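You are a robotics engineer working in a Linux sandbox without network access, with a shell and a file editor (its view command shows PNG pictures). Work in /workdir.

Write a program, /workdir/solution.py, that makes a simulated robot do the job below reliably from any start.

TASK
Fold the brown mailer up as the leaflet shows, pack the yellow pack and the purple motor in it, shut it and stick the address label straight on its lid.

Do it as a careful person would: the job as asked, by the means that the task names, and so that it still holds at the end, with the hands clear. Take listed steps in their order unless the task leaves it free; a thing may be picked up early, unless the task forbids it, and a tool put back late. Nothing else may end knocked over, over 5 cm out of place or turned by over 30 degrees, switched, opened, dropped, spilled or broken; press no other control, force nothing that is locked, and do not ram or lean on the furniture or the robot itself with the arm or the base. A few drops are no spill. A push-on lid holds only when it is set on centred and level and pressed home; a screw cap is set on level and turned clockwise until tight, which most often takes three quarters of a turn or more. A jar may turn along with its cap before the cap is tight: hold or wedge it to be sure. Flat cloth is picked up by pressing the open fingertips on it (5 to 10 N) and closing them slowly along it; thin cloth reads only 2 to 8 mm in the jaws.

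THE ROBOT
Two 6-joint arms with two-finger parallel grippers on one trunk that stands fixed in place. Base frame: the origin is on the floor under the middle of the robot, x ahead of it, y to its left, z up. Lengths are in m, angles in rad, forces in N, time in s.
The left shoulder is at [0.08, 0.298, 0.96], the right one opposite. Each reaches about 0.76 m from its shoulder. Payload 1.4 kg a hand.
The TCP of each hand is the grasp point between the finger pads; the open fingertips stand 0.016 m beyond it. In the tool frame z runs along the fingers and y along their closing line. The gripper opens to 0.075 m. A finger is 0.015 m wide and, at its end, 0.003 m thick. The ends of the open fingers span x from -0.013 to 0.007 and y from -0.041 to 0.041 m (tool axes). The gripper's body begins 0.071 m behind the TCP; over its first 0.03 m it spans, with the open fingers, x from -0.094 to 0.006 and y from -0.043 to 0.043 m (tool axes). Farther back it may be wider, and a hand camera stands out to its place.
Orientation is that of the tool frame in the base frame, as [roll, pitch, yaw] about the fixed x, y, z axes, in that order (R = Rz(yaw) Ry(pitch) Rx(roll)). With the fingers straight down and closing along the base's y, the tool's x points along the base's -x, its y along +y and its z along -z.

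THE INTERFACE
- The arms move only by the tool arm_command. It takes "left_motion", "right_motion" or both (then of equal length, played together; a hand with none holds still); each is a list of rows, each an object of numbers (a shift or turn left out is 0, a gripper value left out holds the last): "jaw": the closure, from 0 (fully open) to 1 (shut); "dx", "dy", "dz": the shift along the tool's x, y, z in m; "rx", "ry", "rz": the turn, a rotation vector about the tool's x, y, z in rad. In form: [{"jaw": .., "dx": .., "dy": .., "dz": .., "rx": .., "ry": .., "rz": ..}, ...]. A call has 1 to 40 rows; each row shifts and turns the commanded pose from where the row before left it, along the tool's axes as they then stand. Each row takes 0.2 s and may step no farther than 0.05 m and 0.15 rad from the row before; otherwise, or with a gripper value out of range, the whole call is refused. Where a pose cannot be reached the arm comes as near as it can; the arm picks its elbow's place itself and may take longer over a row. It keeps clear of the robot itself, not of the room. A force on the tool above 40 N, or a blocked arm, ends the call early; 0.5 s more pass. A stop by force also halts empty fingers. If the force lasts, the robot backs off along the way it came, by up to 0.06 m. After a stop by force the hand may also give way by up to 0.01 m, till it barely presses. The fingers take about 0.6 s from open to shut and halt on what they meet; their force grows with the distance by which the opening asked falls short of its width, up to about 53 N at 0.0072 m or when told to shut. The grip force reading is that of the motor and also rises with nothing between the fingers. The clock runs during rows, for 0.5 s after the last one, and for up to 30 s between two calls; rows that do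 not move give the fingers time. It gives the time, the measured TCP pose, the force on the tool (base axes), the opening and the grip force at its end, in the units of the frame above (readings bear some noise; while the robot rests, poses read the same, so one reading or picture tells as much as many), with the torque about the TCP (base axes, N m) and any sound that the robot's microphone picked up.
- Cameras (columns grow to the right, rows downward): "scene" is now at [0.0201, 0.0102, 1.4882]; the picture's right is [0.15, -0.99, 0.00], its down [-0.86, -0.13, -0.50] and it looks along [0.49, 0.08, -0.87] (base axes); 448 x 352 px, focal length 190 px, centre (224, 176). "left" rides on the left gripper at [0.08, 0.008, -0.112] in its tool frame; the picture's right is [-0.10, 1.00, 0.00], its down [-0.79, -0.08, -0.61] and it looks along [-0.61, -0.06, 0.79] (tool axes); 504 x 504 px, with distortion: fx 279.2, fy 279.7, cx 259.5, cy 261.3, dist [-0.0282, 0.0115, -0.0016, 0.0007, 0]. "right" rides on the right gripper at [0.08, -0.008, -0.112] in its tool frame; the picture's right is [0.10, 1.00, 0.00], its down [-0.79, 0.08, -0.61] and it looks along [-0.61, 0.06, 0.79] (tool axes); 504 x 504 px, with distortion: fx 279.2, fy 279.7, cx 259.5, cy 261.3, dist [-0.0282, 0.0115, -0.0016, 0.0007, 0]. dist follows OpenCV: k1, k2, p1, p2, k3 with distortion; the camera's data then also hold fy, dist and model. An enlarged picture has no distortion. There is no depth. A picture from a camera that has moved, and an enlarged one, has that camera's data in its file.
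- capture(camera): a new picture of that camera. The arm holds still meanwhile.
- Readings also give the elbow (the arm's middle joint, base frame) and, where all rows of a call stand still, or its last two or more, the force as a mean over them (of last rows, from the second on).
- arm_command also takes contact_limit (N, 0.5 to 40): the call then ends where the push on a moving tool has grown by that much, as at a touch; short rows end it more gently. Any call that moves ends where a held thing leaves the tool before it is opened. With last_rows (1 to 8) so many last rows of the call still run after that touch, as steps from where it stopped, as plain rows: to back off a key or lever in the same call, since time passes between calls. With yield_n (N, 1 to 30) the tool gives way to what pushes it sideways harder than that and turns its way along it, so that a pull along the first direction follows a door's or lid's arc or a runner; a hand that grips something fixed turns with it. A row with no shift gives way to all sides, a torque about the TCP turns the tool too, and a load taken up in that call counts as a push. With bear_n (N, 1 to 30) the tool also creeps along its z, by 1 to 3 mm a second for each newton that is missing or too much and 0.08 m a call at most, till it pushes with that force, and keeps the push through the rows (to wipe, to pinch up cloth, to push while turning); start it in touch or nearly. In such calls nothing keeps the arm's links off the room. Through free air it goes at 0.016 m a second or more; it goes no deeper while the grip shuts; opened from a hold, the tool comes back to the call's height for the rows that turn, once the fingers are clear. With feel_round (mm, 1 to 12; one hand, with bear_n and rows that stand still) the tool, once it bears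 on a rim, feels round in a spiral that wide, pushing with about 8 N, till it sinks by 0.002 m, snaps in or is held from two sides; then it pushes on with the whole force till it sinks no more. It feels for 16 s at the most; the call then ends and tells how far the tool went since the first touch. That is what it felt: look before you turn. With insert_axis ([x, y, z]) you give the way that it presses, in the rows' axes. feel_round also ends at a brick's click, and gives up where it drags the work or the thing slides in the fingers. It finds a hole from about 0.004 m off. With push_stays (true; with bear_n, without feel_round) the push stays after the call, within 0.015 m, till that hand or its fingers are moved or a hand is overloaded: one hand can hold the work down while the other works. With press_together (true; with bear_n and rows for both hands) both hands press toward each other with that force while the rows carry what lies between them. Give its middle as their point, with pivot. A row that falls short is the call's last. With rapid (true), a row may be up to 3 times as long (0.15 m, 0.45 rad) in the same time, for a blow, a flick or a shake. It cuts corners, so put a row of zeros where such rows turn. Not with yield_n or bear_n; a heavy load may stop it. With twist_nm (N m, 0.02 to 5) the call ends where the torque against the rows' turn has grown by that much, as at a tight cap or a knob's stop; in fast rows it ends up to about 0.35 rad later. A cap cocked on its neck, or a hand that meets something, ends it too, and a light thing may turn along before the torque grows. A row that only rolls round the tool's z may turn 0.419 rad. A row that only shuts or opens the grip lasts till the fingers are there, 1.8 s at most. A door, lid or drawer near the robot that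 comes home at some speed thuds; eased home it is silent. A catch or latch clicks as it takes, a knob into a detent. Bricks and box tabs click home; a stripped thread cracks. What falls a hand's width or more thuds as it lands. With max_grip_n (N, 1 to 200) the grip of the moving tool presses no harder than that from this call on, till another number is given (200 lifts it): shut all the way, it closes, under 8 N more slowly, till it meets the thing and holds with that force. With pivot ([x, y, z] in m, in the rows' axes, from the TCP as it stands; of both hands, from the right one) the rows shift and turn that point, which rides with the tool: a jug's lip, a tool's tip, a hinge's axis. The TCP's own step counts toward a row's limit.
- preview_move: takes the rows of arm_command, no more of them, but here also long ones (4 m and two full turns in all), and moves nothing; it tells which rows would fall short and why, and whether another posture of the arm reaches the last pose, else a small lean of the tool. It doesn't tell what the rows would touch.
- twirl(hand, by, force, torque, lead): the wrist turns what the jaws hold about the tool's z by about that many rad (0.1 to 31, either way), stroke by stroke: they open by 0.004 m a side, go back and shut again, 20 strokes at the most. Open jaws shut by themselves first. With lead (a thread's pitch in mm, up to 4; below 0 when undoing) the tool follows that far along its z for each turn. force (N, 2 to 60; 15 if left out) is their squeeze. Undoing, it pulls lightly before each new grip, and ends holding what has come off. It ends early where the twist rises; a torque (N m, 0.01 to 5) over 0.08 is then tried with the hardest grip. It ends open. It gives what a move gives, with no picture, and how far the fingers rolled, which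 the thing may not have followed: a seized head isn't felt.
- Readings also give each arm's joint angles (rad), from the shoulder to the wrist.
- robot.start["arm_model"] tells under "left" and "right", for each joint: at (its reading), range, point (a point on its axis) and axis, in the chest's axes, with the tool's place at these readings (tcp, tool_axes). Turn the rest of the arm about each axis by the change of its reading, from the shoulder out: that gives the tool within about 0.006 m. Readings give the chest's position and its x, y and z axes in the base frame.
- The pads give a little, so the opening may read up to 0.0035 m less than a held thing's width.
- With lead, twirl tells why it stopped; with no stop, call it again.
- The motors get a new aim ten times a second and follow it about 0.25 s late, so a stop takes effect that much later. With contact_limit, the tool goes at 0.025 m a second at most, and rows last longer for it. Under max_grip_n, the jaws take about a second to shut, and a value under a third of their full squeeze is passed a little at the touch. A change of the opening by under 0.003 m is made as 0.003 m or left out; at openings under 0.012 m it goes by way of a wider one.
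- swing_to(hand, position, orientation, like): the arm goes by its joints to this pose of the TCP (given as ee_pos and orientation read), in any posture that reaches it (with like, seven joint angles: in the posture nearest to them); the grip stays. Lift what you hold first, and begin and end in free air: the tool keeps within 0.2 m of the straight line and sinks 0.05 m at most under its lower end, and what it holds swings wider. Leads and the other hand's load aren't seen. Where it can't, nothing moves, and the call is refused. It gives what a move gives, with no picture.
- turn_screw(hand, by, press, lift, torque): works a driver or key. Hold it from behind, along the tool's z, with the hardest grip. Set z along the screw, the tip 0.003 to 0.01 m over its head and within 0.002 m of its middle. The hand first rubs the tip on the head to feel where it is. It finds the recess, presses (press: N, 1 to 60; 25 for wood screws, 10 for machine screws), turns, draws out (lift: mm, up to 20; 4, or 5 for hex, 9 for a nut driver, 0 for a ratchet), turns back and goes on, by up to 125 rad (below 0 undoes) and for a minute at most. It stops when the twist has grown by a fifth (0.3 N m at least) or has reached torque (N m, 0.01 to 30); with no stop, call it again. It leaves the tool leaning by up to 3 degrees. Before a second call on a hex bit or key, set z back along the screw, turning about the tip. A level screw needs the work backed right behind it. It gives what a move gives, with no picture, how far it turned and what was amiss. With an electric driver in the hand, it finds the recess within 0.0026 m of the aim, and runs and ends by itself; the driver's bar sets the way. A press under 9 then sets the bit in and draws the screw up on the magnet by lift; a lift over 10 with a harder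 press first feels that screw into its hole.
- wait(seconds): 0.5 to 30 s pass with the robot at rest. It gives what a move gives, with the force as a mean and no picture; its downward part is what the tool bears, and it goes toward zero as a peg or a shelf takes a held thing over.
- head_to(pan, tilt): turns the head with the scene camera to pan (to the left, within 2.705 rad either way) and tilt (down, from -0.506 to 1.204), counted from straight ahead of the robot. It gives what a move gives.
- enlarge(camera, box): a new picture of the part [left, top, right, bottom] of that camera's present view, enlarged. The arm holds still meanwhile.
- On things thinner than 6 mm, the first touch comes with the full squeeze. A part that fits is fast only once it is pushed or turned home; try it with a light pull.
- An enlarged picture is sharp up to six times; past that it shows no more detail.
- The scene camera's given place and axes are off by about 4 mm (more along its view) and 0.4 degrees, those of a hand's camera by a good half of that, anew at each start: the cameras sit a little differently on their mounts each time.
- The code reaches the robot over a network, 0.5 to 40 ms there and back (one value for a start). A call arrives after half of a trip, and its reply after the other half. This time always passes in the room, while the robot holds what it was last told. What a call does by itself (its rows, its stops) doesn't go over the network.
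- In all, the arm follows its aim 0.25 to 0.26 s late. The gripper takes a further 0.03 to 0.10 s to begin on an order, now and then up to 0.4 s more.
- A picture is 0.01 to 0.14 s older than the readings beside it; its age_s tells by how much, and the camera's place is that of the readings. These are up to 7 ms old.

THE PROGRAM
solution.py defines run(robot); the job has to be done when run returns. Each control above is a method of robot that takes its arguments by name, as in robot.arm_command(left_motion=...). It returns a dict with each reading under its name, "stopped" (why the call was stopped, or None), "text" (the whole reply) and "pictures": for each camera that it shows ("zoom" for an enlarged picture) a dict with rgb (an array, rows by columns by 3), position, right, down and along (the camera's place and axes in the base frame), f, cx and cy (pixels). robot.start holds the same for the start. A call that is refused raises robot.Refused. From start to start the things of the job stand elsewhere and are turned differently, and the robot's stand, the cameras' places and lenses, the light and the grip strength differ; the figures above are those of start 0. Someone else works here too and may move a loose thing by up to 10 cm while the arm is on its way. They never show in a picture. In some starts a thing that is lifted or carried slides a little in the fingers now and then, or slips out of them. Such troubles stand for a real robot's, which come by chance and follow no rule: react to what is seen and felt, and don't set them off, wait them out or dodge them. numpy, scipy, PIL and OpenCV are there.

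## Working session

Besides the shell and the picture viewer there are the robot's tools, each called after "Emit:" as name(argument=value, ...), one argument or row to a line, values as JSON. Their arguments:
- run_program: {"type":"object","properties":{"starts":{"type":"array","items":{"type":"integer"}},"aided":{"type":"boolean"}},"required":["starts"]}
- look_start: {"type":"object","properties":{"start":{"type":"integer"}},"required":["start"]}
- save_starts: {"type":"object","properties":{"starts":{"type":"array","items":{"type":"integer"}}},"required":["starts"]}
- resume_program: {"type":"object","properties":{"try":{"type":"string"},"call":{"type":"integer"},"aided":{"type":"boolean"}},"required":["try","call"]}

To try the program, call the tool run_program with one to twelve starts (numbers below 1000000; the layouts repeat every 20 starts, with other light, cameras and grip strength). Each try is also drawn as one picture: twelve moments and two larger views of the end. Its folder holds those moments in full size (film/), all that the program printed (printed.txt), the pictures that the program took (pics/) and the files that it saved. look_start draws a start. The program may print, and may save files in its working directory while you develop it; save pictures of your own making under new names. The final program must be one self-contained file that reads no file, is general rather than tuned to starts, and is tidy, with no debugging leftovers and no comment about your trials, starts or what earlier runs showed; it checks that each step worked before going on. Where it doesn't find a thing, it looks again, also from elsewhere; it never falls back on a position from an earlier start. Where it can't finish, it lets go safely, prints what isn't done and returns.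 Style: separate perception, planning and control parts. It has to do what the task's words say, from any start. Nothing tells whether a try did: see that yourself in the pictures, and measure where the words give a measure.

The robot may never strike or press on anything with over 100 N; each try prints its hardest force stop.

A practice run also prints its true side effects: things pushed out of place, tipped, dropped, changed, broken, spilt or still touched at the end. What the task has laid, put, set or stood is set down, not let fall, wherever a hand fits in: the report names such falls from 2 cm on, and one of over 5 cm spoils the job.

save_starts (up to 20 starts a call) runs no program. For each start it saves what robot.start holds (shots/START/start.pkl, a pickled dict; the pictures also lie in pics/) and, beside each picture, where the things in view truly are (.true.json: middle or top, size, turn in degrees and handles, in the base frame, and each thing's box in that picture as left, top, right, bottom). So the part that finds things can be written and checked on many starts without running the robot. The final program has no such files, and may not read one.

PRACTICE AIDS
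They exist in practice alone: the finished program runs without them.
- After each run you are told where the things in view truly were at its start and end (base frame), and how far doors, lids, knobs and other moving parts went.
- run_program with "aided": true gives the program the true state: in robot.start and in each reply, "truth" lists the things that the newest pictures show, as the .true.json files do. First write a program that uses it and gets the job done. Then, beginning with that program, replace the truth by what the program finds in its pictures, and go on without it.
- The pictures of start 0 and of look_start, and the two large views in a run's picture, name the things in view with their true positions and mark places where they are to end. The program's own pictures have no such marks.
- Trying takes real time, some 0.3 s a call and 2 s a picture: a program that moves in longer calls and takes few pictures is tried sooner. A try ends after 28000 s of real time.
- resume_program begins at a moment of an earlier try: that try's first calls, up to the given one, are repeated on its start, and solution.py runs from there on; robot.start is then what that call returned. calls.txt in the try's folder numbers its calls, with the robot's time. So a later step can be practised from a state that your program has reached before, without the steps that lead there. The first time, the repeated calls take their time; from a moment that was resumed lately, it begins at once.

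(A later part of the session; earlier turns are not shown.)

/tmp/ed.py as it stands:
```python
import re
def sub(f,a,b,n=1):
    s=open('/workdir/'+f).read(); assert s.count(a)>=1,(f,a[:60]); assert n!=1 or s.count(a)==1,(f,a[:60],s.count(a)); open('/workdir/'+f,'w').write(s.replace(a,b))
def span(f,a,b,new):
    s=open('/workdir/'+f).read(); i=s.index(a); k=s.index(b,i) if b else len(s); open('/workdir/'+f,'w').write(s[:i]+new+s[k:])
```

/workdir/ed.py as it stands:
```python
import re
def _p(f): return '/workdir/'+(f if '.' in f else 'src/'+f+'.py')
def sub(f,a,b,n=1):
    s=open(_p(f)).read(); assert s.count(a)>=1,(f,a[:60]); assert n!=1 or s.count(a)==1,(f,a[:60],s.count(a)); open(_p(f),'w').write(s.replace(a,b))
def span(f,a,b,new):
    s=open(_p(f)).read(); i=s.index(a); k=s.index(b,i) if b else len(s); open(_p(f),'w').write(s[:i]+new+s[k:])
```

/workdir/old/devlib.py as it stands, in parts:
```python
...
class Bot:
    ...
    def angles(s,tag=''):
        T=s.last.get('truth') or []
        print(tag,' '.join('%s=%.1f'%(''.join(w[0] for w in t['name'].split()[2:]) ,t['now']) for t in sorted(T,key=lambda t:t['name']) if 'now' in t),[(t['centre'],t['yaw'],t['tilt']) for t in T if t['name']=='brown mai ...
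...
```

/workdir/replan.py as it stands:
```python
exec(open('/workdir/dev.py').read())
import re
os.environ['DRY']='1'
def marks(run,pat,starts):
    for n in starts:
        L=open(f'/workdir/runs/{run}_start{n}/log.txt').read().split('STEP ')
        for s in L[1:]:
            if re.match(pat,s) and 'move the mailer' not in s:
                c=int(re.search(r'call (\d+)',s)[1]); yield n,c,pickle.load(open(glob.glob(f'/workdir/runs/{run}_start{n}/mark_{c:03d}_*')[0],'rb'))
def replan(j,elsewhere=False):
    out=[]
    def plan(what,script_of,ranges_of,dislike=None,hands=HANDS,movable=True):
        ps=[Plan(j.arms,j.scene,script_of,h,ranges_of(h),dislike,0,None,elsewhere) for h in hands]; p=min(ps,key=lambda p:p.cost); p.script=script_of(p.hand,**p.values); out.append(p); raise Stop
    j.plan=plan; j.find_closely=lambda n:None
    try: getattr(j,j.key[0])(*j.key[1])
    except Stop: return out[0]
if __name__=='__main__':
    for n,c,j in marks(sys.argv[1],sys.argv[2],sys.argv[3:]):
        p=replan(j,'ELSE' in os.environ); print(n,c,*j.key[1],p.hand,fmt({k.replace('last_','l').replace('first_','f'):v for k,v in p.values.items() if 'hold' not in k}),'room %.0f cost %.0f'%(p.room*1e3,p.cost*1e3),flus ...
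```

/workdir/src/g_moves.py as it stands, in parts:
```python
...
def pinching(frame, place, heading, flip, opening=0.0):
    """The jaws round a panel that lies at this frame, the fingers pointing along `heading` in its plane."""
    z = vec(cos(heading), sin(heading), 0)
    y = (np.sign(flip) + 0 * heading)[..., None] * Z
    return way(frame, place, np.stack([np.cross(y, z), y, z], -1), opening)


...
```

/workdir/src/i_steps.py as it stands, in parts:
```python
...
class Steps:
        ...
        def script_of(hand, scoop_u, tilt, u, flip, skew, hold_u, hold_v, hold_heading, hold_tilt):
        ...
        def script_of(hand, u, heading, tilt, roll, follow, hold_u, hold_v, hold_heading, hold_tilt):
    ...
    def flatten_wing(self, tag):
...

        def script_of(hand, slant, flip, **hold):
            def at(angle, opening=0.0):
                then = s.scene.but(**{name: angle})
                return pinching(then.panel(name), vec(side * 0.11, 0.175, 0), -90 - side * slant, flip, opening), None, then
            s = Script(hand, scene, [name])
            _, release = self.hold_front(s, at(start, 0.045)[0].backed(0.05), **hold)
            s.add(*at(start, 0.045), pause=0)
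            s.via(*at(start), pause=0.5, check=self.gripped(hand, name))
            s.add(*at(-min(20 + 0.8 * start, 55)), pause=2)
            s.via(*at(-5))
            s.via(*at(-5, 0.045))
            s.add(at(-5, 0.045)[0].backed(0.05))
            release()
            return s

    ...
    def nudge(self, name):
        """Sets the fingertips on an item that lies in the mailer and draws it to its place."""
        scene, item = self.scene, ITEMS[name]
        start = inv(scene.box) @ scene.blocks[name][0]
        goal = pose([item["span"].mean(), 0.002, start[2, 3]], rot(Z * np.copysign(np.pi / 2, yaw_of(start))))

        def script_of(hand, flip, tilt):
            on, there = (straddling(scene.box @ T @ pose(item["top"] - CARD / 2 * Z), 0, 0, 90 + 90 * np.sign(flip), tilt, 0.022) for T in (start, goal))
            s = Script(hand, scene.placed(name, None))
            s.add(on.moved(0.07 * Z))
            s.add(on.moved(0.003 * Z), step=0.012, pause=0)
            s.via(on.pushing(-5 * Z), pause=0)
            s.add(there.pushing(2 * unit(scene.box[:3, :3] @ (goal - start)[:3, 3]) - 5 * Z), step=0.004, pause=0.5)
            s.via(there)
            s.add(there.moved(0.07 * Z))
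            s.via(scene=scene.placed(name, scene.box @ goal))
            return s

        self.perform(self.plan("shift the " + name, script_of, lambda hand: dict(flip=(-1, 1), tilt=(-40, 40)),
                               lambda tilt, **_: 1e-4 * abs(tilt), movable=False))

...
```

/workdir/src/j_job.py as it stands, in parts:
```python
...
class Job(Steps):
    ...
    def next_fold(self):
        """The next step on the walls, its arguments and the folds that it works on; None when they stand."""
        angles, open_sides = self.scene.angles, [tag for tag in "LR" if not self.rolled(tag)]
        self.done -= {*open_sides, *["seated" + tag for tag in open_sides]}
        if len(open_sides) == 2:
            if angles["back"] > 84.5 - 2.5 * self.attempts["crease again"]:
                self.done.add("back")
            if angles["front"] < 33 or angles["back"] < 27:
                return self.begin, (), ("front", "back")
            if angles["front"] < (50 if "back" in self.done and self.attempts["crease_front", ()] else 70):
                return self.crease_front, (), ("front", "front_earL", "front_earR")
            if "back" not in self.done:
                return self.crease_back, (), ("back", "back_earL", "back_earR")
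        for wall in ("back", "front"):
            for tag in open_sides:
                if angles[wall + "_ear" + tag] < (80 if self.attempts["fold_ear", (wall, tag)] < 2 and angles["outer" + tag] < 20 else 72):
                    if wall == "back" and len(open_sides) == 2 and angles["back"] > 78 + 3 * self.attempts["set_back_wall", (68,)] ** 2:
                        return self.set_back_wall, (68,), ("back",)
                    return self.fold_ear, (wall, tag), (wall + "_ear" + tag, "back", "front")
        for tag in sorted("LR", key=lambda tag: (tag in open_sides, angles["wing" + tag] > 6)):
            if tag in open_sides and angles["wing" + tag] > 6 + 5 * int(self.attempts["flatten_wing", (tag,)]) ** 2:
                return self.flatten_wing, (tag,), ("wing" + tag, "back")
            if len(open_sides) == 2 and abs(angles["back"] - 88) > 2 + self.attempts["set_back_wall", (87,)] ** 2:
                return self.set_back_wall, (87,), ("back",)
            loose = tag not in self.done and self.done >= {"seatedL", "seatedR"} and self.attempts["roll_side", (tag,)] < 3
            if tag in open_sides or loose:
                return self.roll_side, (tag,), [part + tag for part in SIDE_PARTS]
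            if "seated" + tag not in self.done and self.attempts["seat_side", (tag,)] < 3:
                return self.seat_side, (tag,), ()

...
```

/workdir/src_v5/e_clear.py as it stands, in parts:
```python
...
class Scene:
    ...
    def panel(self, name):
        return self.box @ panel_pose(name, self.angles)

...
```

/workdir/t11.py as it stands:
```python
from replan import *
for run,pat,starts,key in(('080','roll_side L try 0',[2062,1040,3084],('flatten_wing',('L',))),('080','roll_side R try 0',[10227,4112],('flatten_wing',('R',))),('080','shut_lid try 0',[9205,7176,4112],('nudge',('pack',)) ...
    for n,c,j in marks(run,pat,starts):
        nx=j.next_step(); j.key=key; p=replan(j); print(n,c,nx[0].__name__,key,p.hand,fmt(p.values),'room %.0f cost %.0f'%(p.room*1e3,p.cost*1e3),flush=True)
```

```bash
cd /workdir && python - <<'E'
from ed import *
sub('i_steps','''        def script_of(hand, slant, flip, **hold):
            def at(angle, opening=0.0):
                then = s.scene.but(**{name: angle})
                return pinching(then.panel(name), vec(side * 0.11, 0.175, 0), -90 - side * slant, flip, opening), None, then
''','''        def script_of(hand, slant, flip, **hold):
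            def at(angle, opening=0.0):
                then = s.scene.but(**{name: angle})
                held = then.but(lid=10)
                return pinching(held.panel(name), vec(side * 0.11, 0.175, 0), -90 - side * slant, flip, opening), None, then if opening else held
''')
sub('j_job','''            if tag in open_sides and angles["wing" + tag] > 6 + 5 * int(self.attempts["flatten_wing", (tag,)]) ** 2:
                return self.flatten_wing, (tag,), ("wing" + tag, "back")
            if len(open_sides) == 2 and abs(angles["back"] - 88) > 2 + self.attempts["set_back_wall", (87,)] ** 2:
                return self.set_back_wall, (87,), ("back",)
''','''            if len(open_sides) == 2 and abs(angles["back"] - 88) > 2 + self.attempts["set_back_wall", (87,)] ** 2:
                return self.set_back_wall, (87,), ("back",)
            if tag in open_sides and angles["wing" + tag] > 6 + 5 * int(self.attempts["flatten_wing", (tag,)]) ** 2:
                return self.flatten_wing, (tag,), ("wing" + tag, "back")
''')
sub('i_steps','dict(flip=(-1, 1), tilt=(-40, 40))','dict(flip=(-1, 1), tilt=(-48, 48))')
sub('t11.py','p=replan(j);','p=replan(j,key[0]!="nudge");')
E
python t11.py; cat why.py
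```

```text
2062 256 roll_side ('flatten_wing', ('L',)) left hold_u=0.0415 hold_skew=1.88 hold_flip=0.612 slant=29.6 flip=-0.59 room 19 cost 3
1040 235 roll_side ('flatten_wing', ('L',)) left hold_u=0.04 hold_skew=13.7 hold_flip=-0.589 slant=31.2 flip=-0.778 room 19 cost 1
3084 197 roll_side ('flatten_wing', ('L',)) left hold_u=0.047 hold_skew=17.4 hold_flip=-0.512 slant=26.1 flip=1 room 19 cost 3
10227 301 flatten_wing ('flatten_wing', ('R',)) right hold_u=0.0411 hold_skew=-35.4 hold_flip=0.42 slant=32.2 flip=0.145 room 17 cost 2
4112 247 roll_side ('flatten_wing', ('R',)) right hold_u=0.0307 hold_skew=-24.8 hold_flip=0.916 slant=31.8 flip=1 room 18 cost 1
9205 485 nudge ('nudge', ('pack',)) right flip=-0.182 tilt=48 room -5 cost 77
7176 536 nudge ('nudge', ('pack',)) left flip=-0.631 tilt=48 room -10 cost 108
4112 410 shut_lid ('nudge', ('pack',)) left flip=-0.934 tilt=48 room -10 cost 112
9205 374 fold_wing ('nudge', ('motor',)) right flip=0.0654 tilt=45.3 room 15 cost 6
7176 445 fold_wing ('nudge', ('motor',)) left flip=0.873 tilt=42.3 room 16 cost 7
4112 349 fold_wing ('nudge', ('motor',)) left flip=0.416 tilt=41.7 room 16 cost 5
"""why.py START [markfile] : per-stage room of the next step's plan for both hands"""
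__name__='x'
exec(open('/workdir/dry.py').read())
def explain(j,script):
    o=[]
    for k,st in enumerate(script.stages):
        if not st.weighed: continue
        r={}; L={}
        for h,w in st.ways.items():
            a=j.arms[h]; q=a.joints_for(w.T); L[h]=Limb(a,q[None],w.opening)
            s=min(a.slack(q),a.slack(q+a.lead(q,w.force,w.point)),a.slack(a.solve(inv(a.foot)@w.T)))
            r[h[0]+'reach']=0.004+0.08*s; r[h[0]+'scene']=st.scene.room(L[h],st.touched[h])[0]; r[h[0]+'own']=np.min(w.room)
        if len(L)==2: r['arms']=L['left'].room_to_limb(L['right'])[0]
        t=' '.join('%s=%.0f'%(n,v*1e3) for n,v in r.items() if v<0.01)
        if t: o.append('%d: %s'%(k,t))
    print('   ','; '.join(o))
def plan(what,script_of,ranges_of,dislike=None,hands=HANDS,movable=True):
    for h in hands:
        p=Plan(j.arms,j.scene,script_of,h,ranges_of(h),dislike,0,None); print(what,h,fmt(p.values),'room %.0f cost %.0f'%(p.room*1e3,p.cost*1e3)); explain(j,script_of(h,**p.values))
    raise Stop
j=dry_job(int(sys.argv[1]))
if len(sys.argv)>2:
    m=pickle.load(open(glob.glob(sys.argv[2] if sys.argv[2][0]=='/' else '/workdir/'+sys.argv[2])[0],'rb')); j.scene,j.done,j.attempts=m.scene,m.done,m.attempts; j.arms.update(m.arms)
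j.plan=plan
try: f,a,_=j.next_step(); f(*a)
except Stop: pass
```

Emit:
run_program(
  starts=[8198,30011,20607,30002,30026,30040,30019,30043,21213,20910,30016,30009],
  aided=true,
)

```text
start 8198: the program ran to its end; ended at 1259 s after 572 calls; force stops 0; side effects: none; picture: runs/085_start8198/film.png
truly, at the start (base frame, m): brown mailer middle [0.456, -0.061, 0.75], turned -90.0 degrees; yellow pack middle [0.659, 0.127, 0.762], turned 132.0 degrees; brown mailer inside top [0.46, -0.061, 0.752], turned -90.0 degrees; purple motor middle [0.438, 0.282, 0.767], turned -167.0 degrees; address label middle [0.461, -0.376, 0.824], turned -90.0 degrees; brown mailer right front ear middle [0.374, -0.164, 0.75], turned to -0.0 degrees (shut 90.0, open 0.0); brown mailer front wall middle [0.373, -0.061, 0.75], turned to 0.0 degrees (shut 90.0, open 0.0); brown mailer left front ear middle [0.373, 0.041, 0.75], turned to -0.0 degrees (shut 90.0, open 0.0); brown mailer left inner wall middle [0.455, 0.126, 0.75], turned to -0.0 degrees (shut 90.0, open 0.0); brown mailer right outer wall middle [0.457, -0.177, 0.75], turned to 0.0 degrees (shut 90.0, open 0.0); brown mailer left wall top middle [0.456, 0.091, 0.75], turned to -0.0 degrees (shut 90.0, open 0.0); brown mailer right wall top middle [0.457, -0.213, 0.75], turned to -0.0 degrees (shut 90.0, open 0.0); brown mailer left outer wall middle [0.456, 0.055, 0.75], turned to -0.0 degrees (shut 90.0, open 0.0); brown mailer right inner wall middle [0.457, -0.248, 0.75], turned to -0.0 degrees (shut 90.0, open 0.0); brown mailer right back ear middle [0.54, -0.163, 0.75], turned to 0.0 degrees (shut 90.0, open 0.0); parcel board middle [0.531, -0.061, 0.744], turned -90.0 degrees
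truly, at the end (base frame, m): brown mailer middle [0.442, -0.008, 0.75], turned -98.0 degrees; purple motor middle [0.449, 0.017, 0.77], turned 175.0 degrees; address label middle [0.448, -0.019, 0.815], turned -98.0 degrees; label feeder middle [0.504, -0.376, 0.786], turned -90.0 degrees
truly, parts that move: brown mailer right front ear turns from 90 (shut) to 0 (open) degrees: -0 at the start, -12.1 to 166.1 on the way, 89.4 at the end; brown mailer front wall turns from 90 (shut) to 0 (open) degrees: 0 at the start, 0 to 140.8 on the way, 89.2 at the end; brown mailer left front ear turns from 90 (shut) to 0 (open) degrees: -0 at the start, -12.1 to 167 on the way, 89.4 at the end; brown mailer left inner wall turns from 90 (shut) to 0 (open) degrees: -0 at the start, -0 to 112.5 on the way, 89.2 at the end; brown mailer right outer wall turns from 90 (shut) to 0 (open) degrees: 0 at the start, 0 to 90.3 on the way, 89.6 at the end; brown mailer left wall top turns from 90 (shut) to 0 (open) degrees: -0 at the start, -0.2 to 98.1 on the way, 90.1 at the end; brown mailer right wall top turns from 90 (shut) to 0 (open) degrees: -0 at the start, -0 to 98.1 on the way, 89.8 at the end; brown mailer left outer wall turns from 90 (shut) to 0 (open) degrees: -0 at the start, -0 to 90.3 on the way, 89.6 at the end
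DONE ('smooth_label', ())

start 30011: the program ran to its end; ended at 1156 s after 584 calls; force stops 0; side effects: none; picture: runs/085_start30011/film.png
truly, at the start (base frame, m): brown mailer middle [0.462, 0.04, 0.75], turned -84.0 degrees; yellow pack middle [0.586, 0.347, 0.762], turned -10.0 degrees; brown mailer inside top [0.466, 0.04, 0.752], turned -84.0 degrees; purple motor middle [0.441, 0.371, 0.767], turned 5.0 degrees; address label middle [0.456, -0.301, 0.824], turned -90.0 degrees; brown mailer right front ear middle [0.391, -0.071, 0.75], turned to -0.0 degrees (shut 90.0, open 0.0); brown mailer front wall middle [0.379, 0.031, 0.75], turned to 0.0 degrees (shut 90.0, open 0.0); brown mailer left front ear middle [0.369, 0.133, 0.75], turned to -0.0 degrees (shut 90.0, open 0.0); brown mailer right outer wall middle [0.474, -0.076, 0.75], turned to 0.0 degrees (shut 90.0, open 0.0); brown mailer right wall top middle [0.478, -0.111, 0.75], turned to -0.0 degrees (shut 90.0, open 0.0); brown mailer right inner wall middle [0.482, -0.146, 0.75], turned to -0.0 degrees (shut 90.0, open 0.0); brown mailer left outer wall middle [0.449, 0.155, 0.75], turned to -0.0 degrees (shut 90.0, open 0.0); parcel board middle [0.528, 0.014, 0.744], turned -90.0 degrees; brown mailer right back ear middle [0.555, -0.053, 0.75], turned to 0.0 degrees (shut 90.0, open 0.0); brown mailer back wall middle [0.546, 0.049, 0.75], turned to -0.0 degrees (shut 90.0, open 0.0); brown mailer left wall top middle [0.446, 0.191, 0.75], turned to -0.0 degrees (shut 90.0, open 0.0)
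truly, at the end (base frame, m): brown mailer middle [0.401, -0.099, 0.75], turned -83.0 degrees; purple motor middle [0.394, -0.074, 0.77], turned 10.0 degrees; address label middle [0.407, -0.106, 0.815], turned -82.0 degrees; label feeder middle [0.499, -0.301, 0.786], turned -90.0 degrees; brown mailer right wall top middle [0.411, -0.178, 0.815], turned to 90.4 degrees (shut 90.0, open 0.0); brown mailer right outer wall middle [0.412, -0.181, 0.783], turned to 89.6 degrees (shut 90.0, open 0.0); brown mailer right inner wall middle [0.411, -0.174, 0.784], turned to 88.9 degrees (shut 90.0, open 0.0); brown mailer right lid wing middle [0.412, -0.167, 0.79], turned to 96.1 degrees (shut 90.0, open 0.0); brown mailer front wall middle [0.35, -0.105, 0.783], turned to 89.2 degrees (shut 90.0, open 0.0); brown mailer lid middle [0.401, -0.099, 0.813], turned to 91.4 degrees (shut 90.0, open 0.0)
truly, parts that move: brown mailer right front ear turns from 90 (shut) to 0 (open) degrees: -0 at the start, -13 to 168.4 on the way, 89.4 at the end; brown mailer front wall turns from 90 (shut) to 0 (open) degrees: 0 at the start, 0 to 141.2 on the way, 89.2 at the end; brown mailer left front ear turns from 90 (shut) to 0 (open) degrees: -0 at the start, -13 to 166.7 on the way, 89.4 at the end; brown mailer right outer wall turns from 90 (shut) to 0 (open) degrees: 0 at the start, 0 to 90.3 on the way, 89.6 at the end; brown mailer right wall top turns from 90 (shut) to 0 (open) degrees: -0 at the start, -0.4 to 98.2 on the way, 90.4 at the end; brown mailer right inner wall turns from 90 (shut) to 0 (open) degrees: -0 at the start, -0 to 110.3 on the way, 88.9 at the end; brown mailer left outer wall turns from 90 (shut) to 0 (open) degrees: -0 at the start, -0 to 90.4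 on the way, 89.6 at the end; brown mailer right back ear turns from 90 (shut) to 0 (open) degrees: 0 at the start, -48.5 to 155.7 on the way, 89.5 at the end
STOP ('stick_label', ())

start 20607: the program ran to its end; ended at 1189 s after 505 calls; force stops 0; side effects: none; picture: runs/085_start20607/film.png
truly, at the start (base frame, m): brown mailer middle [0.466, 0.07, 0.75], turned -90.0 degrees; yellow pack middle [0.629, 0.262, 0.762], turned 38.0 degrees; brown mailer inside top [0.47, 0.07, 0.752], turned -90.0 degrees; purple motor middle [0.402, 0.332, 0.767], turned -21.0 degrees; address label middle [0.469, -0.245, 0.824], turned -90.0 degrees; brown mailer left front ear middle [0.384, 0.173, 0.75], turned to -0.0 degrees (shut 90.0, open 0.0); brown mailer right front ear middle [0.384, -0.032, 0.75], turned to -0.0 degrees (shut 90.0, open 0.0); brown mailer front wall middle [0.383, 0.07, 0.75], turned to 0.0 degrees (shut 90.0, open 0.0); brown mailer left outer wall middle [0.466, 0.186, 0.75], turned to -0.0 degrees (shut 90.0, open 0.0); brown mailer left wall top middle [0.466, 0.222, 0.75], turned to -0.0 degrees (shut 90.0, open 0.0); brown mailer right outer wall middle [0.466, -0.046, 0.75], turned to 0.0 degrees (shut 90.0, open 0.0); brown mailer right wall top middle [0.466, -0.082, 0.75], turned to -0.0 degrees (shut 90.0, open 0.0); brown mailer left inner wall middle [0.466, 0.257, 0.75], turned to -0.0 degrees (shut 90.0, open 0.0); brown mailer right inner wall middle [0.466, -0.117, 0.75], turned to -0.0 degrees (shut 90.0, open 0.0); brown mailer left back ear middle [0.549, 0.173, 0.75], turned to 0.0 degrees (shut 90.0, open 0.0); brown mailer right back ear middle [0.549, -0.032, 0.75], turned to 0.0 degrees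 (shut 90.0, open 0.0)
truly, at the end (base frame, m): brown mailer middle [0.463, -0.009, 0.75], turned -95.0 degrees; purple motor middle [0.458, 0.019, 0.77], turned 0.0 degrees; address label middle [0.464, -0.02, 0.815], turned -93.0 degrees; label feeder middle [0.513, -0.245, 0.786], turned -90.0 degrees; model lighthouse middle [0.64, -0.66, 0.866], turned -90.0 degrees; teal platter middle [0.64, -0.66, 0.814], turned -90.0 degrees
truly, parts that move: brown mailer left front ear turns from 90 (shut) to 0 (open) degrees: -0 at the start, -12.3 to 164 on the way, 89.5 at the end; brown mailer right front ear turns from 90 (shut) to 0 (open) degrees: -0 at the start, -12.3 to 167.9 on the way, 89.4 at the end; brown mailer front wall turns from 90 (shut) to 0 (open) degrees: 0 at the start, 0 to 140.9 on the way, 89.2 at the end; brown mailer left outer wall turns from 90 (shut) to 0 (open) degrees: -0 at the start, -0 to 90.3 on the way, 89.6 at the end; brown mailer left wall top turns from 90 (shut) to 0 (open) degrees: -0 at the start, -0.4 to 98.9 on the way, 92.3 at the end; brown mailer right outer wall turns from 90 (shut) to 0 (open) degrees: 0 at the start, 0 to 90.4 on the way, 89.6 at the end; brown mailer right wall top turns from 90 (shut) to 0 (open) degrees: -0 at the start, -0.1 to 98 on the way, 90.7 at the end; brown mailer left inner wall turns from 90 (shut) to 0 (open) degrees: -0 at the start, -0 to 111 on the way, 87 at the end
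DONE ('smooth_label', ())

start 30002: the program ran to its end; ended at 701 s after 287 calls; force stops 0; side effects: none; picture: runs/085_start30002/film.png
truly, at the start (base frame, m): brown mailer middle [0.484, 0.034, 0.75], turned 43.0 degrees; yellow pack middle [0.574, 0.303, 0.762], turned -67.0 degrees; brown mailer inside top [0.481, 0.037, 0.752], turned 43.0 degrees; purple motor middle [0.33, 0.331, 0.767], turned 87.0 degrees; address label middle [0.416, -0.242, 0.824], turned -90.0 degrees; brown mailer tuck flap middle [0.316, 0.213, 0.75], turned to -0.0 degrees (shut 90.0, open 0.0); brown mailer lid middle [0.37, 0.156, 0.75], turned to -0.0 degrees (shut 90.0, open 0.0); brown mailer right lid wing middle [0.44, 0.221, 0.75], turned to 0.0 degrees (shut 90.0, open 0.0); brown mailer left lid wing middle [0.3, 0.09, 0.75], turned to 0.0 degrees (shut 90.0, open 0.0); brown mailer back wall middle [0.426, 0.095, 0.75], turned to -0.0 degrees (shut 90.0, open 0.0); brown mailer right back ear middle [0.502, 0.164, 0.75], turned to 0.0 degrees (shut 90.0, open 0.0); brown mailer left inner wall middle [0.347, -0.094, 0.75], turned to -0.0 degrees (shut 90.0, open 0.0); brown mailer left back ear middle [0.352, 0.024, 0.75], turned to 0.0 degrees (shut 90.0, open 0.0); brown mailer left wall top middle [0.373, -0.07, 0.75], turned to -0.0 degrees (shut 90.0, open 0.0); brown mailer left outer wall middle [0.399, -0.045, 0.75], turned to -0.0 degrees (shut 90.0, open 0.0); parcel board middle [0.487, 0.073, 0.744], turned -90.0 degrees
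truly, at the end (base frame, m): brown mailer middle [0.399, 0.066, 0.763], turned -83.0 degrees; yellow pack middle [0.574, 0.303, 0.762], turned -67.0 degrees; brown mailer inside top [0.403, 0.067, 0.763], turned -83.0 degrees; purple motor middle [0.33, 0.331, 0.767], turned 87.0 degrees; address label middle [0.416, -0.242, 0.824], turned -90.0 degrees; label feeder middle [0.459, -0.242, 0.786], turned -90.0 degrees; brown mailer left inner wall middle [0.378, 0.252, 0.763], turned to -0.0 degrees (shut 90.0, open 0.0); brown mailer left wall top middle [0.382, 0.217, 0.762], turned to -0.0 degrees (shut 90.0, open 0.0); model lighthouse middle [0.59, -0.71, 0.866], turned -90.0 degrees; teal platter middle [0.59, -0.71, 0.814], turned -90.0 degrees; brown mailer left front ear middle [0.337, 0.162, 0.805], turned to -10.0 degrees (shut 90.0, open 0.0); brown mailer right inner wall middle [0.421, -0.119, 0.764], turned to 0.2 degrees (shut 90.0, open 0.0); brown mailer left outer wall middle [0.386, 0.181, 0.762], turned to 0.5 degrees (shut 90.0, open 0.0)
truly, parts that move: brown mailer tuck flap turns from 90 (shut) to 0 (open) degrees: -0 at the start, -0 to 0.2 on the way, 0.2 at the end; brown mailer lid turns from 90 (shut) to 0 (open) degrees: -0 at the start, -0.4 to 2 on the way, 0.2 at the end; brown mailer right lid wing turns from 90 (shut) to 0 (open) degrees: 0 at the start, -0.5 to 0.1 on the way, 0.1 at the end; brown mailer left lid wing turns from 90 (shut) to 0 (open) degrees: 0 at the start, 0 to 0.5 on the way, 0.4 at the end; brown mailer back wall turns from 90 (shut) to 0 (open) degrees: -0 at the start, -0 to 149.2 on the way, 12.9 at the end; brown mailer right back ear turns from 90 (shut) to 0 (open) degrees: 0 at the start, -31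 to 0.1 on the way, -1.7 at the end; brown mailer left inner wall turns from 90 (shut) to 0 (open) degrees: -0 at the start, -0 to -0 on the way, -0 at the end; brown mailer left back ear turns from 90 (shut) to 0 (open) degrees: 0 at the start, -31 to 121.6 on the way, 66.8 at the end
STOP ('begin', ())

start 30026: the program ran to its end; ended at 1224 s after 507 calls; force stops 0; side effects: none; picture: runs/085_start30026/film.png
truly, at the start (base frame, m): brown mailer middle [0.463, 0.009, 0.75], turned -90.0 degrees; yellow pack middle [0.546, 0.196, 0.762], turned 177.0 degrees; brown mailer inside top [0.467, 0.009, 0.752], turned -90.0 degrees; purple motor middle [0.432, 0.369, 0.767], turned 90.0 degrees; address label middle [0.467, -0.306, 0.824], turned -90.0 degrees; brown mailer right front ear middle [0.381, -0.094, 0.75], turned to -0.0 degrees (shut 90.0, open 0.0); brown mailer front wall middle [0.38, 0.009, 0.75], turned to 0.0 degrees (shut 90.0, open 0.0); brown mailer right wall top middle [0.463, -0.143, 0.75], turned to -0.0 degrees (shut 90.0, open 0.0); brown mailer right outer wall middle [0.463, -0.107, 0.75], turned to 0.0 degrees (shut 90.0, open 0.0); brown mailer left front ear middle [0.38, 0.111, 0.75], turned to -0.0 degrees (shut 90.0, open 0.0); brown mailer right inner wall middle [0.464, -0.178, 0.75], turned to -0.0 degrees (shut 90.0, open 0.0); brown mailer left outer wall middle [0.463, 0.125, 0.75], turned to -0.0 degrees (shut 90.0, open 0.0); brown mailer left wall top middle [0.463, 0.161, 0.75], turned to -0.0 degrees (shut 90.0, open 0.0); brown mailer left inner wall middle [0.463, 0.196, 0.75], turned to -0.0 degrees (shut 90.0, open 0.0); brown mailer right back ear middle [0.546, -0.094, 0.75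], turned to 0.0 degrees (shut 90.0, open 0.0); label feeder middle [0.51, -0.306, 0.786], turned -90.0 degrees
truly, at the end (base frame, m): brown mailer middle [0.414, -0.12, 0.75], turned -85.0 degrees; purple motor middle [0.413, -0.094, 0.77], turned -175.0 degrees; address label middle [0.42, -0.13, 0.815], turned -84.0 degrees; label feeder middle [0.51, -0.306, 0.786], turned -90.0 degrees; brown mailer right wall top middle [0.421, -0.2, 0.816], turned to 90.3 degrees (shut 90.0, open 0.0); brown mailer right outer wall middle [0.421, -0.204, 0.783], turned to 89.6 degrees (shut 90.0, open 0.0); brown mailer right inner wall middle [0.42, -0.196, 0.784], turned to 89.1 degrees (shut 90.0, open 0.0); brown mailer right lid wing middle [0.421, -0.189, 0.79], turned to 97.0 degrees (shut 90.0, open 0.0); brown mailer front wall middle [0.362, -0.125, 0.783], turned to 89.2 degrees (shut 90.0, open 0.0); brown mailer lid middle [0.414, -0.12, 0.813], turned to 91.5 degrees (shut 90.0, open 0.0)
truly, parts that move: brown mailer right front ear turns from 90 (shut) to 0 (open) degrees: -0 at the start, -13.9 to 166 on the way, 89.4 at the end; brown mailer front wall turns from 90 (shut) to 0 (open) degrees: 0 at the start, 0 to 141.6 on the way, 89.2 at the end; brown mailer right wall top turns from 90 (shut) to 0 (open) degrees: -0 at the start, -0 to 97.9 on the way, 90.3 at the end; brown mailer right outer wall turns from 90 (shut) to 0 (open) degrees: 0 at the start, 0 to 90.4 on the way, 89.6 at the end; brown mailer left front ear turns from 90 (shut) to 0 (open) degrees: -0 at the start, -13.9 to 169 on the way, 89.4 at the end; brown mailer right inner wall turns from 90 (shut) to 0 (open) degrees: -0 at the start, -0 to 110.8 on the way, 89.1 at the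 end; brown mailer left outer wall turns from 90 (shut) to 0 (open) degrees: -0 at the start, -0 to 90.4 on the way, 89.6 at the end; brown mailer left wall top turns from 90 (shut) to 0 (open) degrees: -0 at the start, -0.2 to 97.9 on the way, 90.6 at the end
DONE ('smooth_label', ())

start 30040: the program ran to its end; ended at 1143 s after 506 calls; force stops 0; side effects: none; picture: runs/085_start30040/film.png
truly, at the start (base frame, m): brown mailer middle [0.392, 0.072, 0.75], turned -72.0 degrees; yellow pack middle [0.349, 0.377, 0.762], turned -173.0 degrees; brown mailer inside top [0.395, 0.073, 0.752], turned -72.0 degrees; purple motor middle [0.447, 0.414, 0.767], turned 127.0 degrees; address label middle [0.41, -0.261, 0.824], turned -90.0 degrees; brown mailer left inner wall middle [0.334, 0.25, 0.75], turned to -0.0 degrees (shut 90.0, open 0.0); brown mailer left wall top middle [0.345, 0.217, 0.75], turned to -0.0 degrees (shut 90.0, open 0.0); brown mailer left outer wall middle [0.356, 0.182, 0.75], turned to -0.0 degrees (shut 90.0, open 0.0); brown mailer right front ear middle [0.345, -0.051, 0.75], turned to -0.0 degrees (shut 90.0, open 0.0); brown mailer left front ear middle [0.282, 0.144, 0.75], turned to -0.0 degrees (shut 90.0, open 0.0); brown mailer left back ear middle [0.439, 0.195, 0.75], turned to 0.0 degrees (shut 90.0, open 0.0); brown mailer front wall middle [0.312, 0.046, 0.75], turned to 0.0 degrees (shut 90.0, open 0.0); brown mailer right outer wall middle [0.427, -0.038, 0.75], turned to 0.0 degrees (shut 90.0, open 0.0); brown mailer right wall top middle [0.439, -0.072, 0.75], turned to -0.0 degrees (shut 90.0, open 0.0); brown mailer left lid wing middle [0.52, 0.214, 0.75], turned to 0.0 degrees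 (shut 90.0, open 0.0); brown mailer right inner wall middle [0.449, -0.106, 0.75], turned to -0.0 degrees (shut 90.0, open 0.0)
truly, at the end (base frame, m): brown mailer middle [0.354, -0.089, 0.75], turned -89.0 degrees; brown mailer inside top [0.358, -0.089, 0.752], turned -89.0 degrees; purple motor middle [0.355, -0.062, 0.77], turned -178.0 degrees; address label middle [0.358, -0.103, 0.815], turned -89.0 degrees; label feeder middle [0.453, -0.26, 0.786], turned -90.0 degrees; brown mailer right wall top middle [0.355, -0.169, 0.815], turned to 90.5 degrees (shut 90.0, open 0.0); brown mailer right outer wall middle [0.355, -0.173, 0.783], turned to 89.6 degrees (shut 90.0, open 0.0); brown mailer right inner wall middle [0.355, -0.165, 0.784], turned to 88.9 degrees (shut 90.0, open 0.0); brown mailer right lid wing middle [0.357, -0.158, 0.79], turned to 98.0 degrees (shut 90.0, open 0.0); model lighthouse middle [0.59, -0.71, 0.866], turned -90.0 degrees; brown mailer lid middle [0.354, -0.089, 0.813], turned to 91.5 degrees (shut 90.0, open 0.0); teal platter middle [0.59, -0.71, 0.814], turned -90.0 degrees; brown mailer front wall middle [0.302, -0.09, 0.783], turned to 89.2 degrees (shut 90.0, open 0.0); brown mailer tuck flap middle [0.305, -0.09, 0.782], turned to 88.1 degrees (shut 90.0, open 0.0)
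truly, parts that move: brown mailer left inner wall turns from 90 (shut) to 0 (open) degrees: -0 at the start, -0 to 107.6 on the way, 88.6 at the end; brown mailer left wall top turns from 90 (shut) to 0 (open) degrees: -0 at the start, -0 to 98 on the way, 90.7 at the end; brown mailer left outer wall turns from 90 (shut) to 0 (open) degrees: -0 at the start, -0 to 90.4 on the way, 89.6 at the end; brown mailer right front ear turns from 90 (shut) to 0 (open) degrees: -0 at the start, -13.9 to 168.7 on the way, 89.4 at the end; brown mailer left front ear turns from 90 (shut) to 0 (open) degrees: -0 at the start, -13.9 to 165.2 on the way, 89.4 at the end; brown mailer left back ear turns from 90 (shut) to 0 (open) degrees: 0 at the start, -40.2 to 158.3 on the way, 89.5 at the end; brown mailer front wall turns from 90 (shut) to 0 (open) degrees: 0 at the start, 0 to 141.6 on the way, 89.2 at the end; brown mailer right outer wall turns from 90 (shut) to 0 (open) degrees: 0 at the start, 0 to 90.4 on the way, 89.6 at the end
DONE ('smooth_label', ())

start 30019: the program ran to its end; ended at 1204 s after 509 calls; force stops 0; side effects: none; picture: runs/085_start30019/film.png
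truly, at the start (base frame, m): brown mailer middle [0.402, -0.1, 0.75], turned -69.0 degrees; yellow pack middle [0.479, 0.215, 0.762], turned 52.0 degrees; brown mailer inside top [0.406, -0.098, 0.752], turned -69.0 degrees; purple motor middle [0.346, 0.281, 0.767], turned 150.0 degrees; address label middle [0.414, -0.393, 0.824], turned -89.0 degrees; brown mailer front wall middle [0.324, -0.13, 0.75], turned to 0.0 degrees (shut 90.0, open 0.0); brown mailer right front ear middle [0.362, -0.225, 0.75], turned to -0.0 degrees (shut 90.0, open 0.0); brown mailer left front ear middle [0.288, -0.034, 0.75], turned to -0.0 degrees (shut 90.0, open 0.0); brown mailer left inner wall middle [0.334, 0.074, 0.75], turned to -0.0 degrees (shut 90.0, open 0.0); brown mailer left wall top middle [0.347, 0.042, 0.75], turned to -0.0 degrees (shut 90.0, open 0.0); brown mailer right outer wall middle [0.444, -0.208, 0.75], turned to 0.0 degrees (shut 90.0, open 0.0); brown mailer left outer wall middle [0.36, 0.009, 0.75], turned to -0.0 degrees (shut 90.0, open 0.0); brown mailer right wall top middle [0.457, -0.241, 0.75], turned to -0.0 degrees (shut 90.0, open 0.0); brown mailer back wall middle [0.48, -0.069, 0.75], turned to -0.0 degrees (shut 90.0, open 0.0); parcel board middle [0.483, -0.078, 0.744], turned -89.0 degrees; brown mailer right inner wall middle [0.47, -0.274, 0.75], turned to -0.0 degrees (shut 90.0, open 0.0)
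truly, at the end (base frame, m): brown mailer middle [0.44, -0.005, 0.75], turned -97.0 degrees; purple motor middle [0.446, 0.02, 0.77], turned 173.0 degrees; address label middle [0.443, -0.02, 0.815], turned -97.0 degrees; label feeder middle [0.457, -0.393, 0.786], turned -89.0 degrees
truly, parts that move: brown mailer front wall turns from 90 (shut) to 0 (open) degrees: 0 at the start, 0 to 141 on the way, 89.2 at the end; brown mailer right front ear turns from 90 (shut) to 0 (open) degrees: -0 at the start, -12.5 to 165 on the way, 89.4 at the end; brown mailer left front ear turns from 90 (shut) to 0 (open) degrees: -0 at the start, -12.5 to 165 on the way, 89.5 at the end; brown mailer left inner wall turns from 90 (shut) to 0 (open) degrees: -0 at the start, -0 to 110.4 on the way, 87.2 at the end; brown mailer left wall top turns from 90 (shut) to 0 (open) degrees: -0 at the start, -0 to 98.1 on the way, 92.1 at the end; brown mailer right outer wall turns from 90 (shut) to 0 (open) degrees: 0 at the start, 0 to 90.4 on the way, 89.6 at the end; brown mailer left outer wall turns from 90 (shut) to 0 (open) degrees: -0 at the start, -0 to 90.4 on the way, 89.6 at the end; brown mailer right wall top turns from 90 (shut) to 0 (open) degrees: -0 at the start, -0 to 98 on the way, 89.9 at the end
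DONE ('smooth_label', ())

start 30043: the program ran to its end; ended at 1255 s after 543 calls; force stops 0; side effects: none; picture: runs/085_start30043/film.png
truly, at the start (base frame, m): brown mailer middle [0.415, -0.01, 0.75], turned -90.0 degrees; yellow pack middle [0.58, 0.354, 0.762], turned -41.0 degrees; brown mailer inside top [0.419, -0.01, 0.752], turned -90.0 degrees; purple motor middle [0.569, 0.187, 0.767], turned 68.0 degrees; address label middle [0.418, -0.325, 0.824], turned -90.0 degrees; brown mailer right front ear middle [0.332, -0.113, 0.75], turned to -0.0 degrees (shut 90.0, open 0.0); brown mailer right outer wall middle [0.415, -0.126, 0.75], turned to 0.0 degrees (shut 90.0, open 0.0); brown mailer right wall top middle [0.415, -0.162, 0.75], turned to -0.0 degrees (shut 90.0, open 0.0); brown mailer front wall middle [0.331, -0.01, 0.75], turned to 0.0 degrees (shut 90.0, open 0.0); brown mailer right inner wall middle [0.415, -0.197, 0.75], turned to -0.0 degrees (shut 90.0, open 0.0); brown mailer right back ear middle [0.498, -0.113, 0.75], turned to 0.0 degrees (shut 90.0, open 0.0); parcel board middle [0.49, -0.01, 0.744], turned -90.0 degrees; label feeder middle [0.461, -0.325, 0.786], turned -90.0 degrees; brown mailer left front ear middle [0.332, 0.093, 0.75], turned to -0.0 degrees (shut 90.0, open 0.0); brown mailer back wall middle [0.499, -0.01, 0.75], turned to -0.0 degrees (shut 90.0, open 0.0); brown mailer left outer wall middle [0.415, 0.106, 0.75], turned to -0.0 degrees (shut 90.0, open 0.0)
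truly, at the end (base frame, m): brown mailer middle [0.468, 0.02, 0.75], turned -84.0 degrees; brown mailer inside top [0.472, 0.02, 0.752], turned -84.0 degrees; purple motor middle [0.467, 0.045, 0.77], turned -173.0 degrees; address label middle [0.474, 0.007, 0.815], turned -85.0 degrees; label feeder middle [0.461, -0.325, 0.786], turned -90.0 degrees; model lighthouse middle [0.59, -0.76, 0.866], turned -90.0 degrees
truly, parts that move: brown mailer right front ear turns from 90 (shut) to 0 (open) degrees: -0 at the start, -9.8 to 165.9 on the way, 89.4 at the end; brown mailer right outer wall turns from 90 (shut) to 0 (open) degrees: 0 at the start, 0 to 90.4 on the way, 89.6 at the end; brown mailer right wall top turns from 90 (shut) to 0 (open) degrees: -0 at the start, -0 to 98.2 on the way, 90.3 at the end; brown mailer front wall turns from 90 (shut) to 0 (open) degrees: 0 at the start, 0 to 139.6 on the way, 89.2 at the end; brown mailer right inner wall turns from 90 (shut) to 0 (open) degrees: -0 at the start, -0 to 111.4 on the way, 89.1 at the end; brown mailer right back ear turns from 90 (shut) to 0 (open) degrees: 0 at the start, -52.7 to 158.5 on the way, 89.5 at the end; brown mailer left front ear turns from 90 (shut) to 0 (open) degrees: -0 at the start, -9.8 to 157 on the way, 89.4 at the end; brown mailer back wall turns from 90 (shut) to 0 (open) degrees: -0 at the start, -0 to 154.7 on the way, 91.1 at the end
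DONE ('smooth_label', ())

start 21213: the program ran to its end; ended at 1268 s after 527 calls; force stops 0; side effects: none; picture: runs/085_start21213/film.png
truly, at the start (base frame, m): brown mailer middle [0.415, 0.14, 0.75], turned -90.0 degrees; yellow pack middle [0.622, 0.441, 0.762], turned 162.0 degrees; brown mailer inside top [0.419, 0.14, 0.752], turned -90.0 degrees; purple motor middle [0.524, 0.321, 0.767], turned -21.0 degrees; address label middle [0.418, -0.175, 0.824], turned -90.0 degrees; brown mailer right front ear middle [0.332, 0.038, 0.75], turned to -0.0 degrees (shut 90.0, open 0.0); brown mailer right inner wall middle [0.415, -0.047, 0.75], turned to -0.0 degrees (shut 90.0, open 0.0); brown mailer right wall top middle [0.415, -0.012, 0.75], turned to -0.0 degrees (shut 90.0, open 0.0); brown mailer right outer wall middle [0.415, 0.024, 0.75], turned to 0.0 degrees (shut 90.0, open 0.0); brown mailer front wall middle [0.331, 0.14, 0.75], turned to 0.0 degrees (shut 90.0, open 0.0); label feeder middle [0.461, -0.175, 0.786], turned -90.0 degrees; brown mailer right back ear middle [0.498, 0.038, 0.75], turned to 0.0 degrees (shut 90.0, open 0.0); brown mailer left front ear middle [0.332, 0.243, 0.75], turned to -0.0 degrees (shut 90.0, open 0.0); parcel board middle [0.49, 0.14, 0.744], turned -90.0 degrees; brown mailer back wall middle [0.499, 0.14, 0.75], turned to -0.0 degrees (shut 90.0, open 0.0); brown mailer left inner wall middle [0.415, 0.327, 0.75], turned to -0.0 degrees (shut 90.0, open 0.0)
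truly, at the end (base frame, m): brown mailer middle [0.378, 0.078, 0.75], turned -102.0 degrees; purple motor middle [0.381, 0.103, 0.77], turned -12.0 degrees; address label middle [0.377, 0.068, 0.815], turned -102.0 degrees; model lighthouse middle [0.59, -0.61, 0.866], turned -90.0 degrees; teal platter middle [0.59, -0.61, 0.814], turned -90.0 degrees; label feeder middle [0.461, -0.175, 0.786], turned -90.0 degrees
truly, parts that move: brown mailer right front ear turns from 90 (shut) to 0 (open) degrees: -0 at the start, -14.7 to 170.4 on the way, 89.4 at the end; brown mailer right inner wall turns from 90 (shut) to 0 (open) degrees: -0 at the start, -0 to 110.1 on the way, 89.5 at the end; brown mailer right wall top turns from 90 (shut) to 0 (open) degrees: -0 at the start, -0 to 98.2 on the way, 89.8 at the end; brown mailer right outer wall turns from 90 (shut) to 0 (open) degrees: 0 at the start, 0 to 90.4 on the way, 89.6 at the end; brown mailer front wall turns from 90 (shut) to 0 (open) degrees: 0 at the start, 0 to 142 on the way, 89.2 at the end; brown mailer right back ear turns from 90 (shut) to 0 (open) degrees: 0 at the start, -45.5 to 145.5 on the way, 89.5 at the end; brown mailer left front ear turns from 90 (shut) to 0 (open) degrees: -0 at the start, -14.7 to 167.7 on the way, 89.4 at the end; brown mailer back wall turns from 90 (shut) to 0 (open) degrees: -0 at the start, -0 to 152.6 on the way, 91.2 at the end
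DONE ('smooth_label', ())

start 20910: the program ran to its end; ended at 1412 s after 644 calls; force stops 0; side effects: none; picture: runs/085_start20910/film.png
truly, at the start (base frame, m): brown mailer middle [0.478, 0.103, 0.75], turned -151.0 degrees; yellow pack middle [0.351, 0.312, 0.762], turned 62.0 degrees; brown mailer inside top [0.48, 0.1, 0.752], turned -151.0 degrees; purple motor middle [0.451, 0.385, 0.767], turned 142.0 degrees; address label middle [0.412, -0.273, 0.824], turned -90.0 degrees; brown mailer right inner wall middle [0.314, 0.014, 0.75], turned to -0.0 degrees (shut 90.0, open 0.0); brown mailer right wall top middle [0.345, 0.03, 0.75], turned to -0.0 degrees (shut 90.0, open 0.0); brown mailer right front ear middle [0.349, 0.127, 0.75], turned to -0.0 degrees (shut 90.0, open 0.0); brown mailer front wall middle [0.438, 0.177, 0.75], turned to 0.0 degrees (shut 90.0, open 0.0); brown mailer right outer wall middle [0.377, 0.048, 0.75], turned to 0.0 degrees (shut 90.0, open 0.0); brown mailer right back ear middle [0.428, -0.018, 0.75], turned to 0.0 degrees (shut 90.0, open 0.0); brown mailer left front ear middle [0.529, 0.225, 0.75], turned to -0.0 degrees (shut 90.0, open 0.0); brown mailer right lid wing middle [0.474, -0.088, 0.75], turned to 0.0 degrees (shut 90.0, open 0.0); parcel board middle [0.483, 0.042, 0.744], turned -90.0 degrees; brown mailer back wall middle [0.519, 0.03, 0.75], turned to -0.0 degrees (shut 90.0, open 0.0); brown mailer left outer wall middle [0.58, 0.159, 0.75], turned to -0.0 degrees (shut 90.0, open 0.0)
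truly, at the end (base frame, m): brown mailer middle [0.468, -0.036, 0.75], turned -95.0 degrees; purple motor middle [0.475, -0.012, 0.77], turned 176.0 degrees; address label middle [0.474, -0.045, 0.815], turned -91.0 degrees; label feeder middle [0.455, -0.273, 0.786], turned -90.0 degrees; model lighthouse middle [0.59, -0.71, 0.866], turned -90.0 degrees; teal platter middle [0.59, -0.71, 0.814], turned -90.0 degrees; brown mailer right wall top middle [0.462, -0.116, 0.815], turned to 91.3 degrees (shut 90.0, open 0.0); brown mailer right outer wall middle [0.461, -0.12, 0.783], turned to 89.6 degrees (shut 90.0, open 0.0)
truly, parts that move: brown mailer right inner wall turns from 90 (shut) to 0 (open) degrees: -0 at the start, -0 to 108.1 on the way, 88.1 at the end; brown mailer right wall top turns from 90 (shut) to 0 (open) degrees: -0 at the start, -0 to 98.2 on the way, 91.3 at the end; brown mailer right front ear turns from 90 (shut) to 0 (open) degrees: -0 at the start, -12.5 to 162.1 on the way, 89.4 at the end; brown mailer front wall turns from 90 (shut) to 0 (open) degrees: 0 at the start, 0 to 141 on the way, 89.2 at the end; brown mailer right outer wall turns from 90 (shut) to 0 (open) degrees: 0 at the start, 0 to 90.3 on the way, 89.6 at the end; brown mailer right back ear turns from 90 (shut) to 0 (open) degrees: 0 at the start, -29.5 to 150 on the way, 89.5 at the end; brown mailer left front ear turns from 90 (shut) to 0 (open) degrees: -0 at the start, -12.5 to 170 on the way, 89.4 at the end; brown mailer right lid wing turns from 90 (shut) to 0 (open) degrees: 0 at the start, -0.2 to 171.2 on the way, 101.8 at the end
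DONE ('smooth_label', ())

start 30016: the program ran to its end; ended at 1209 s after 555 calls; force stops 0; side effects: none; picture: runs/085_start30016/film.png
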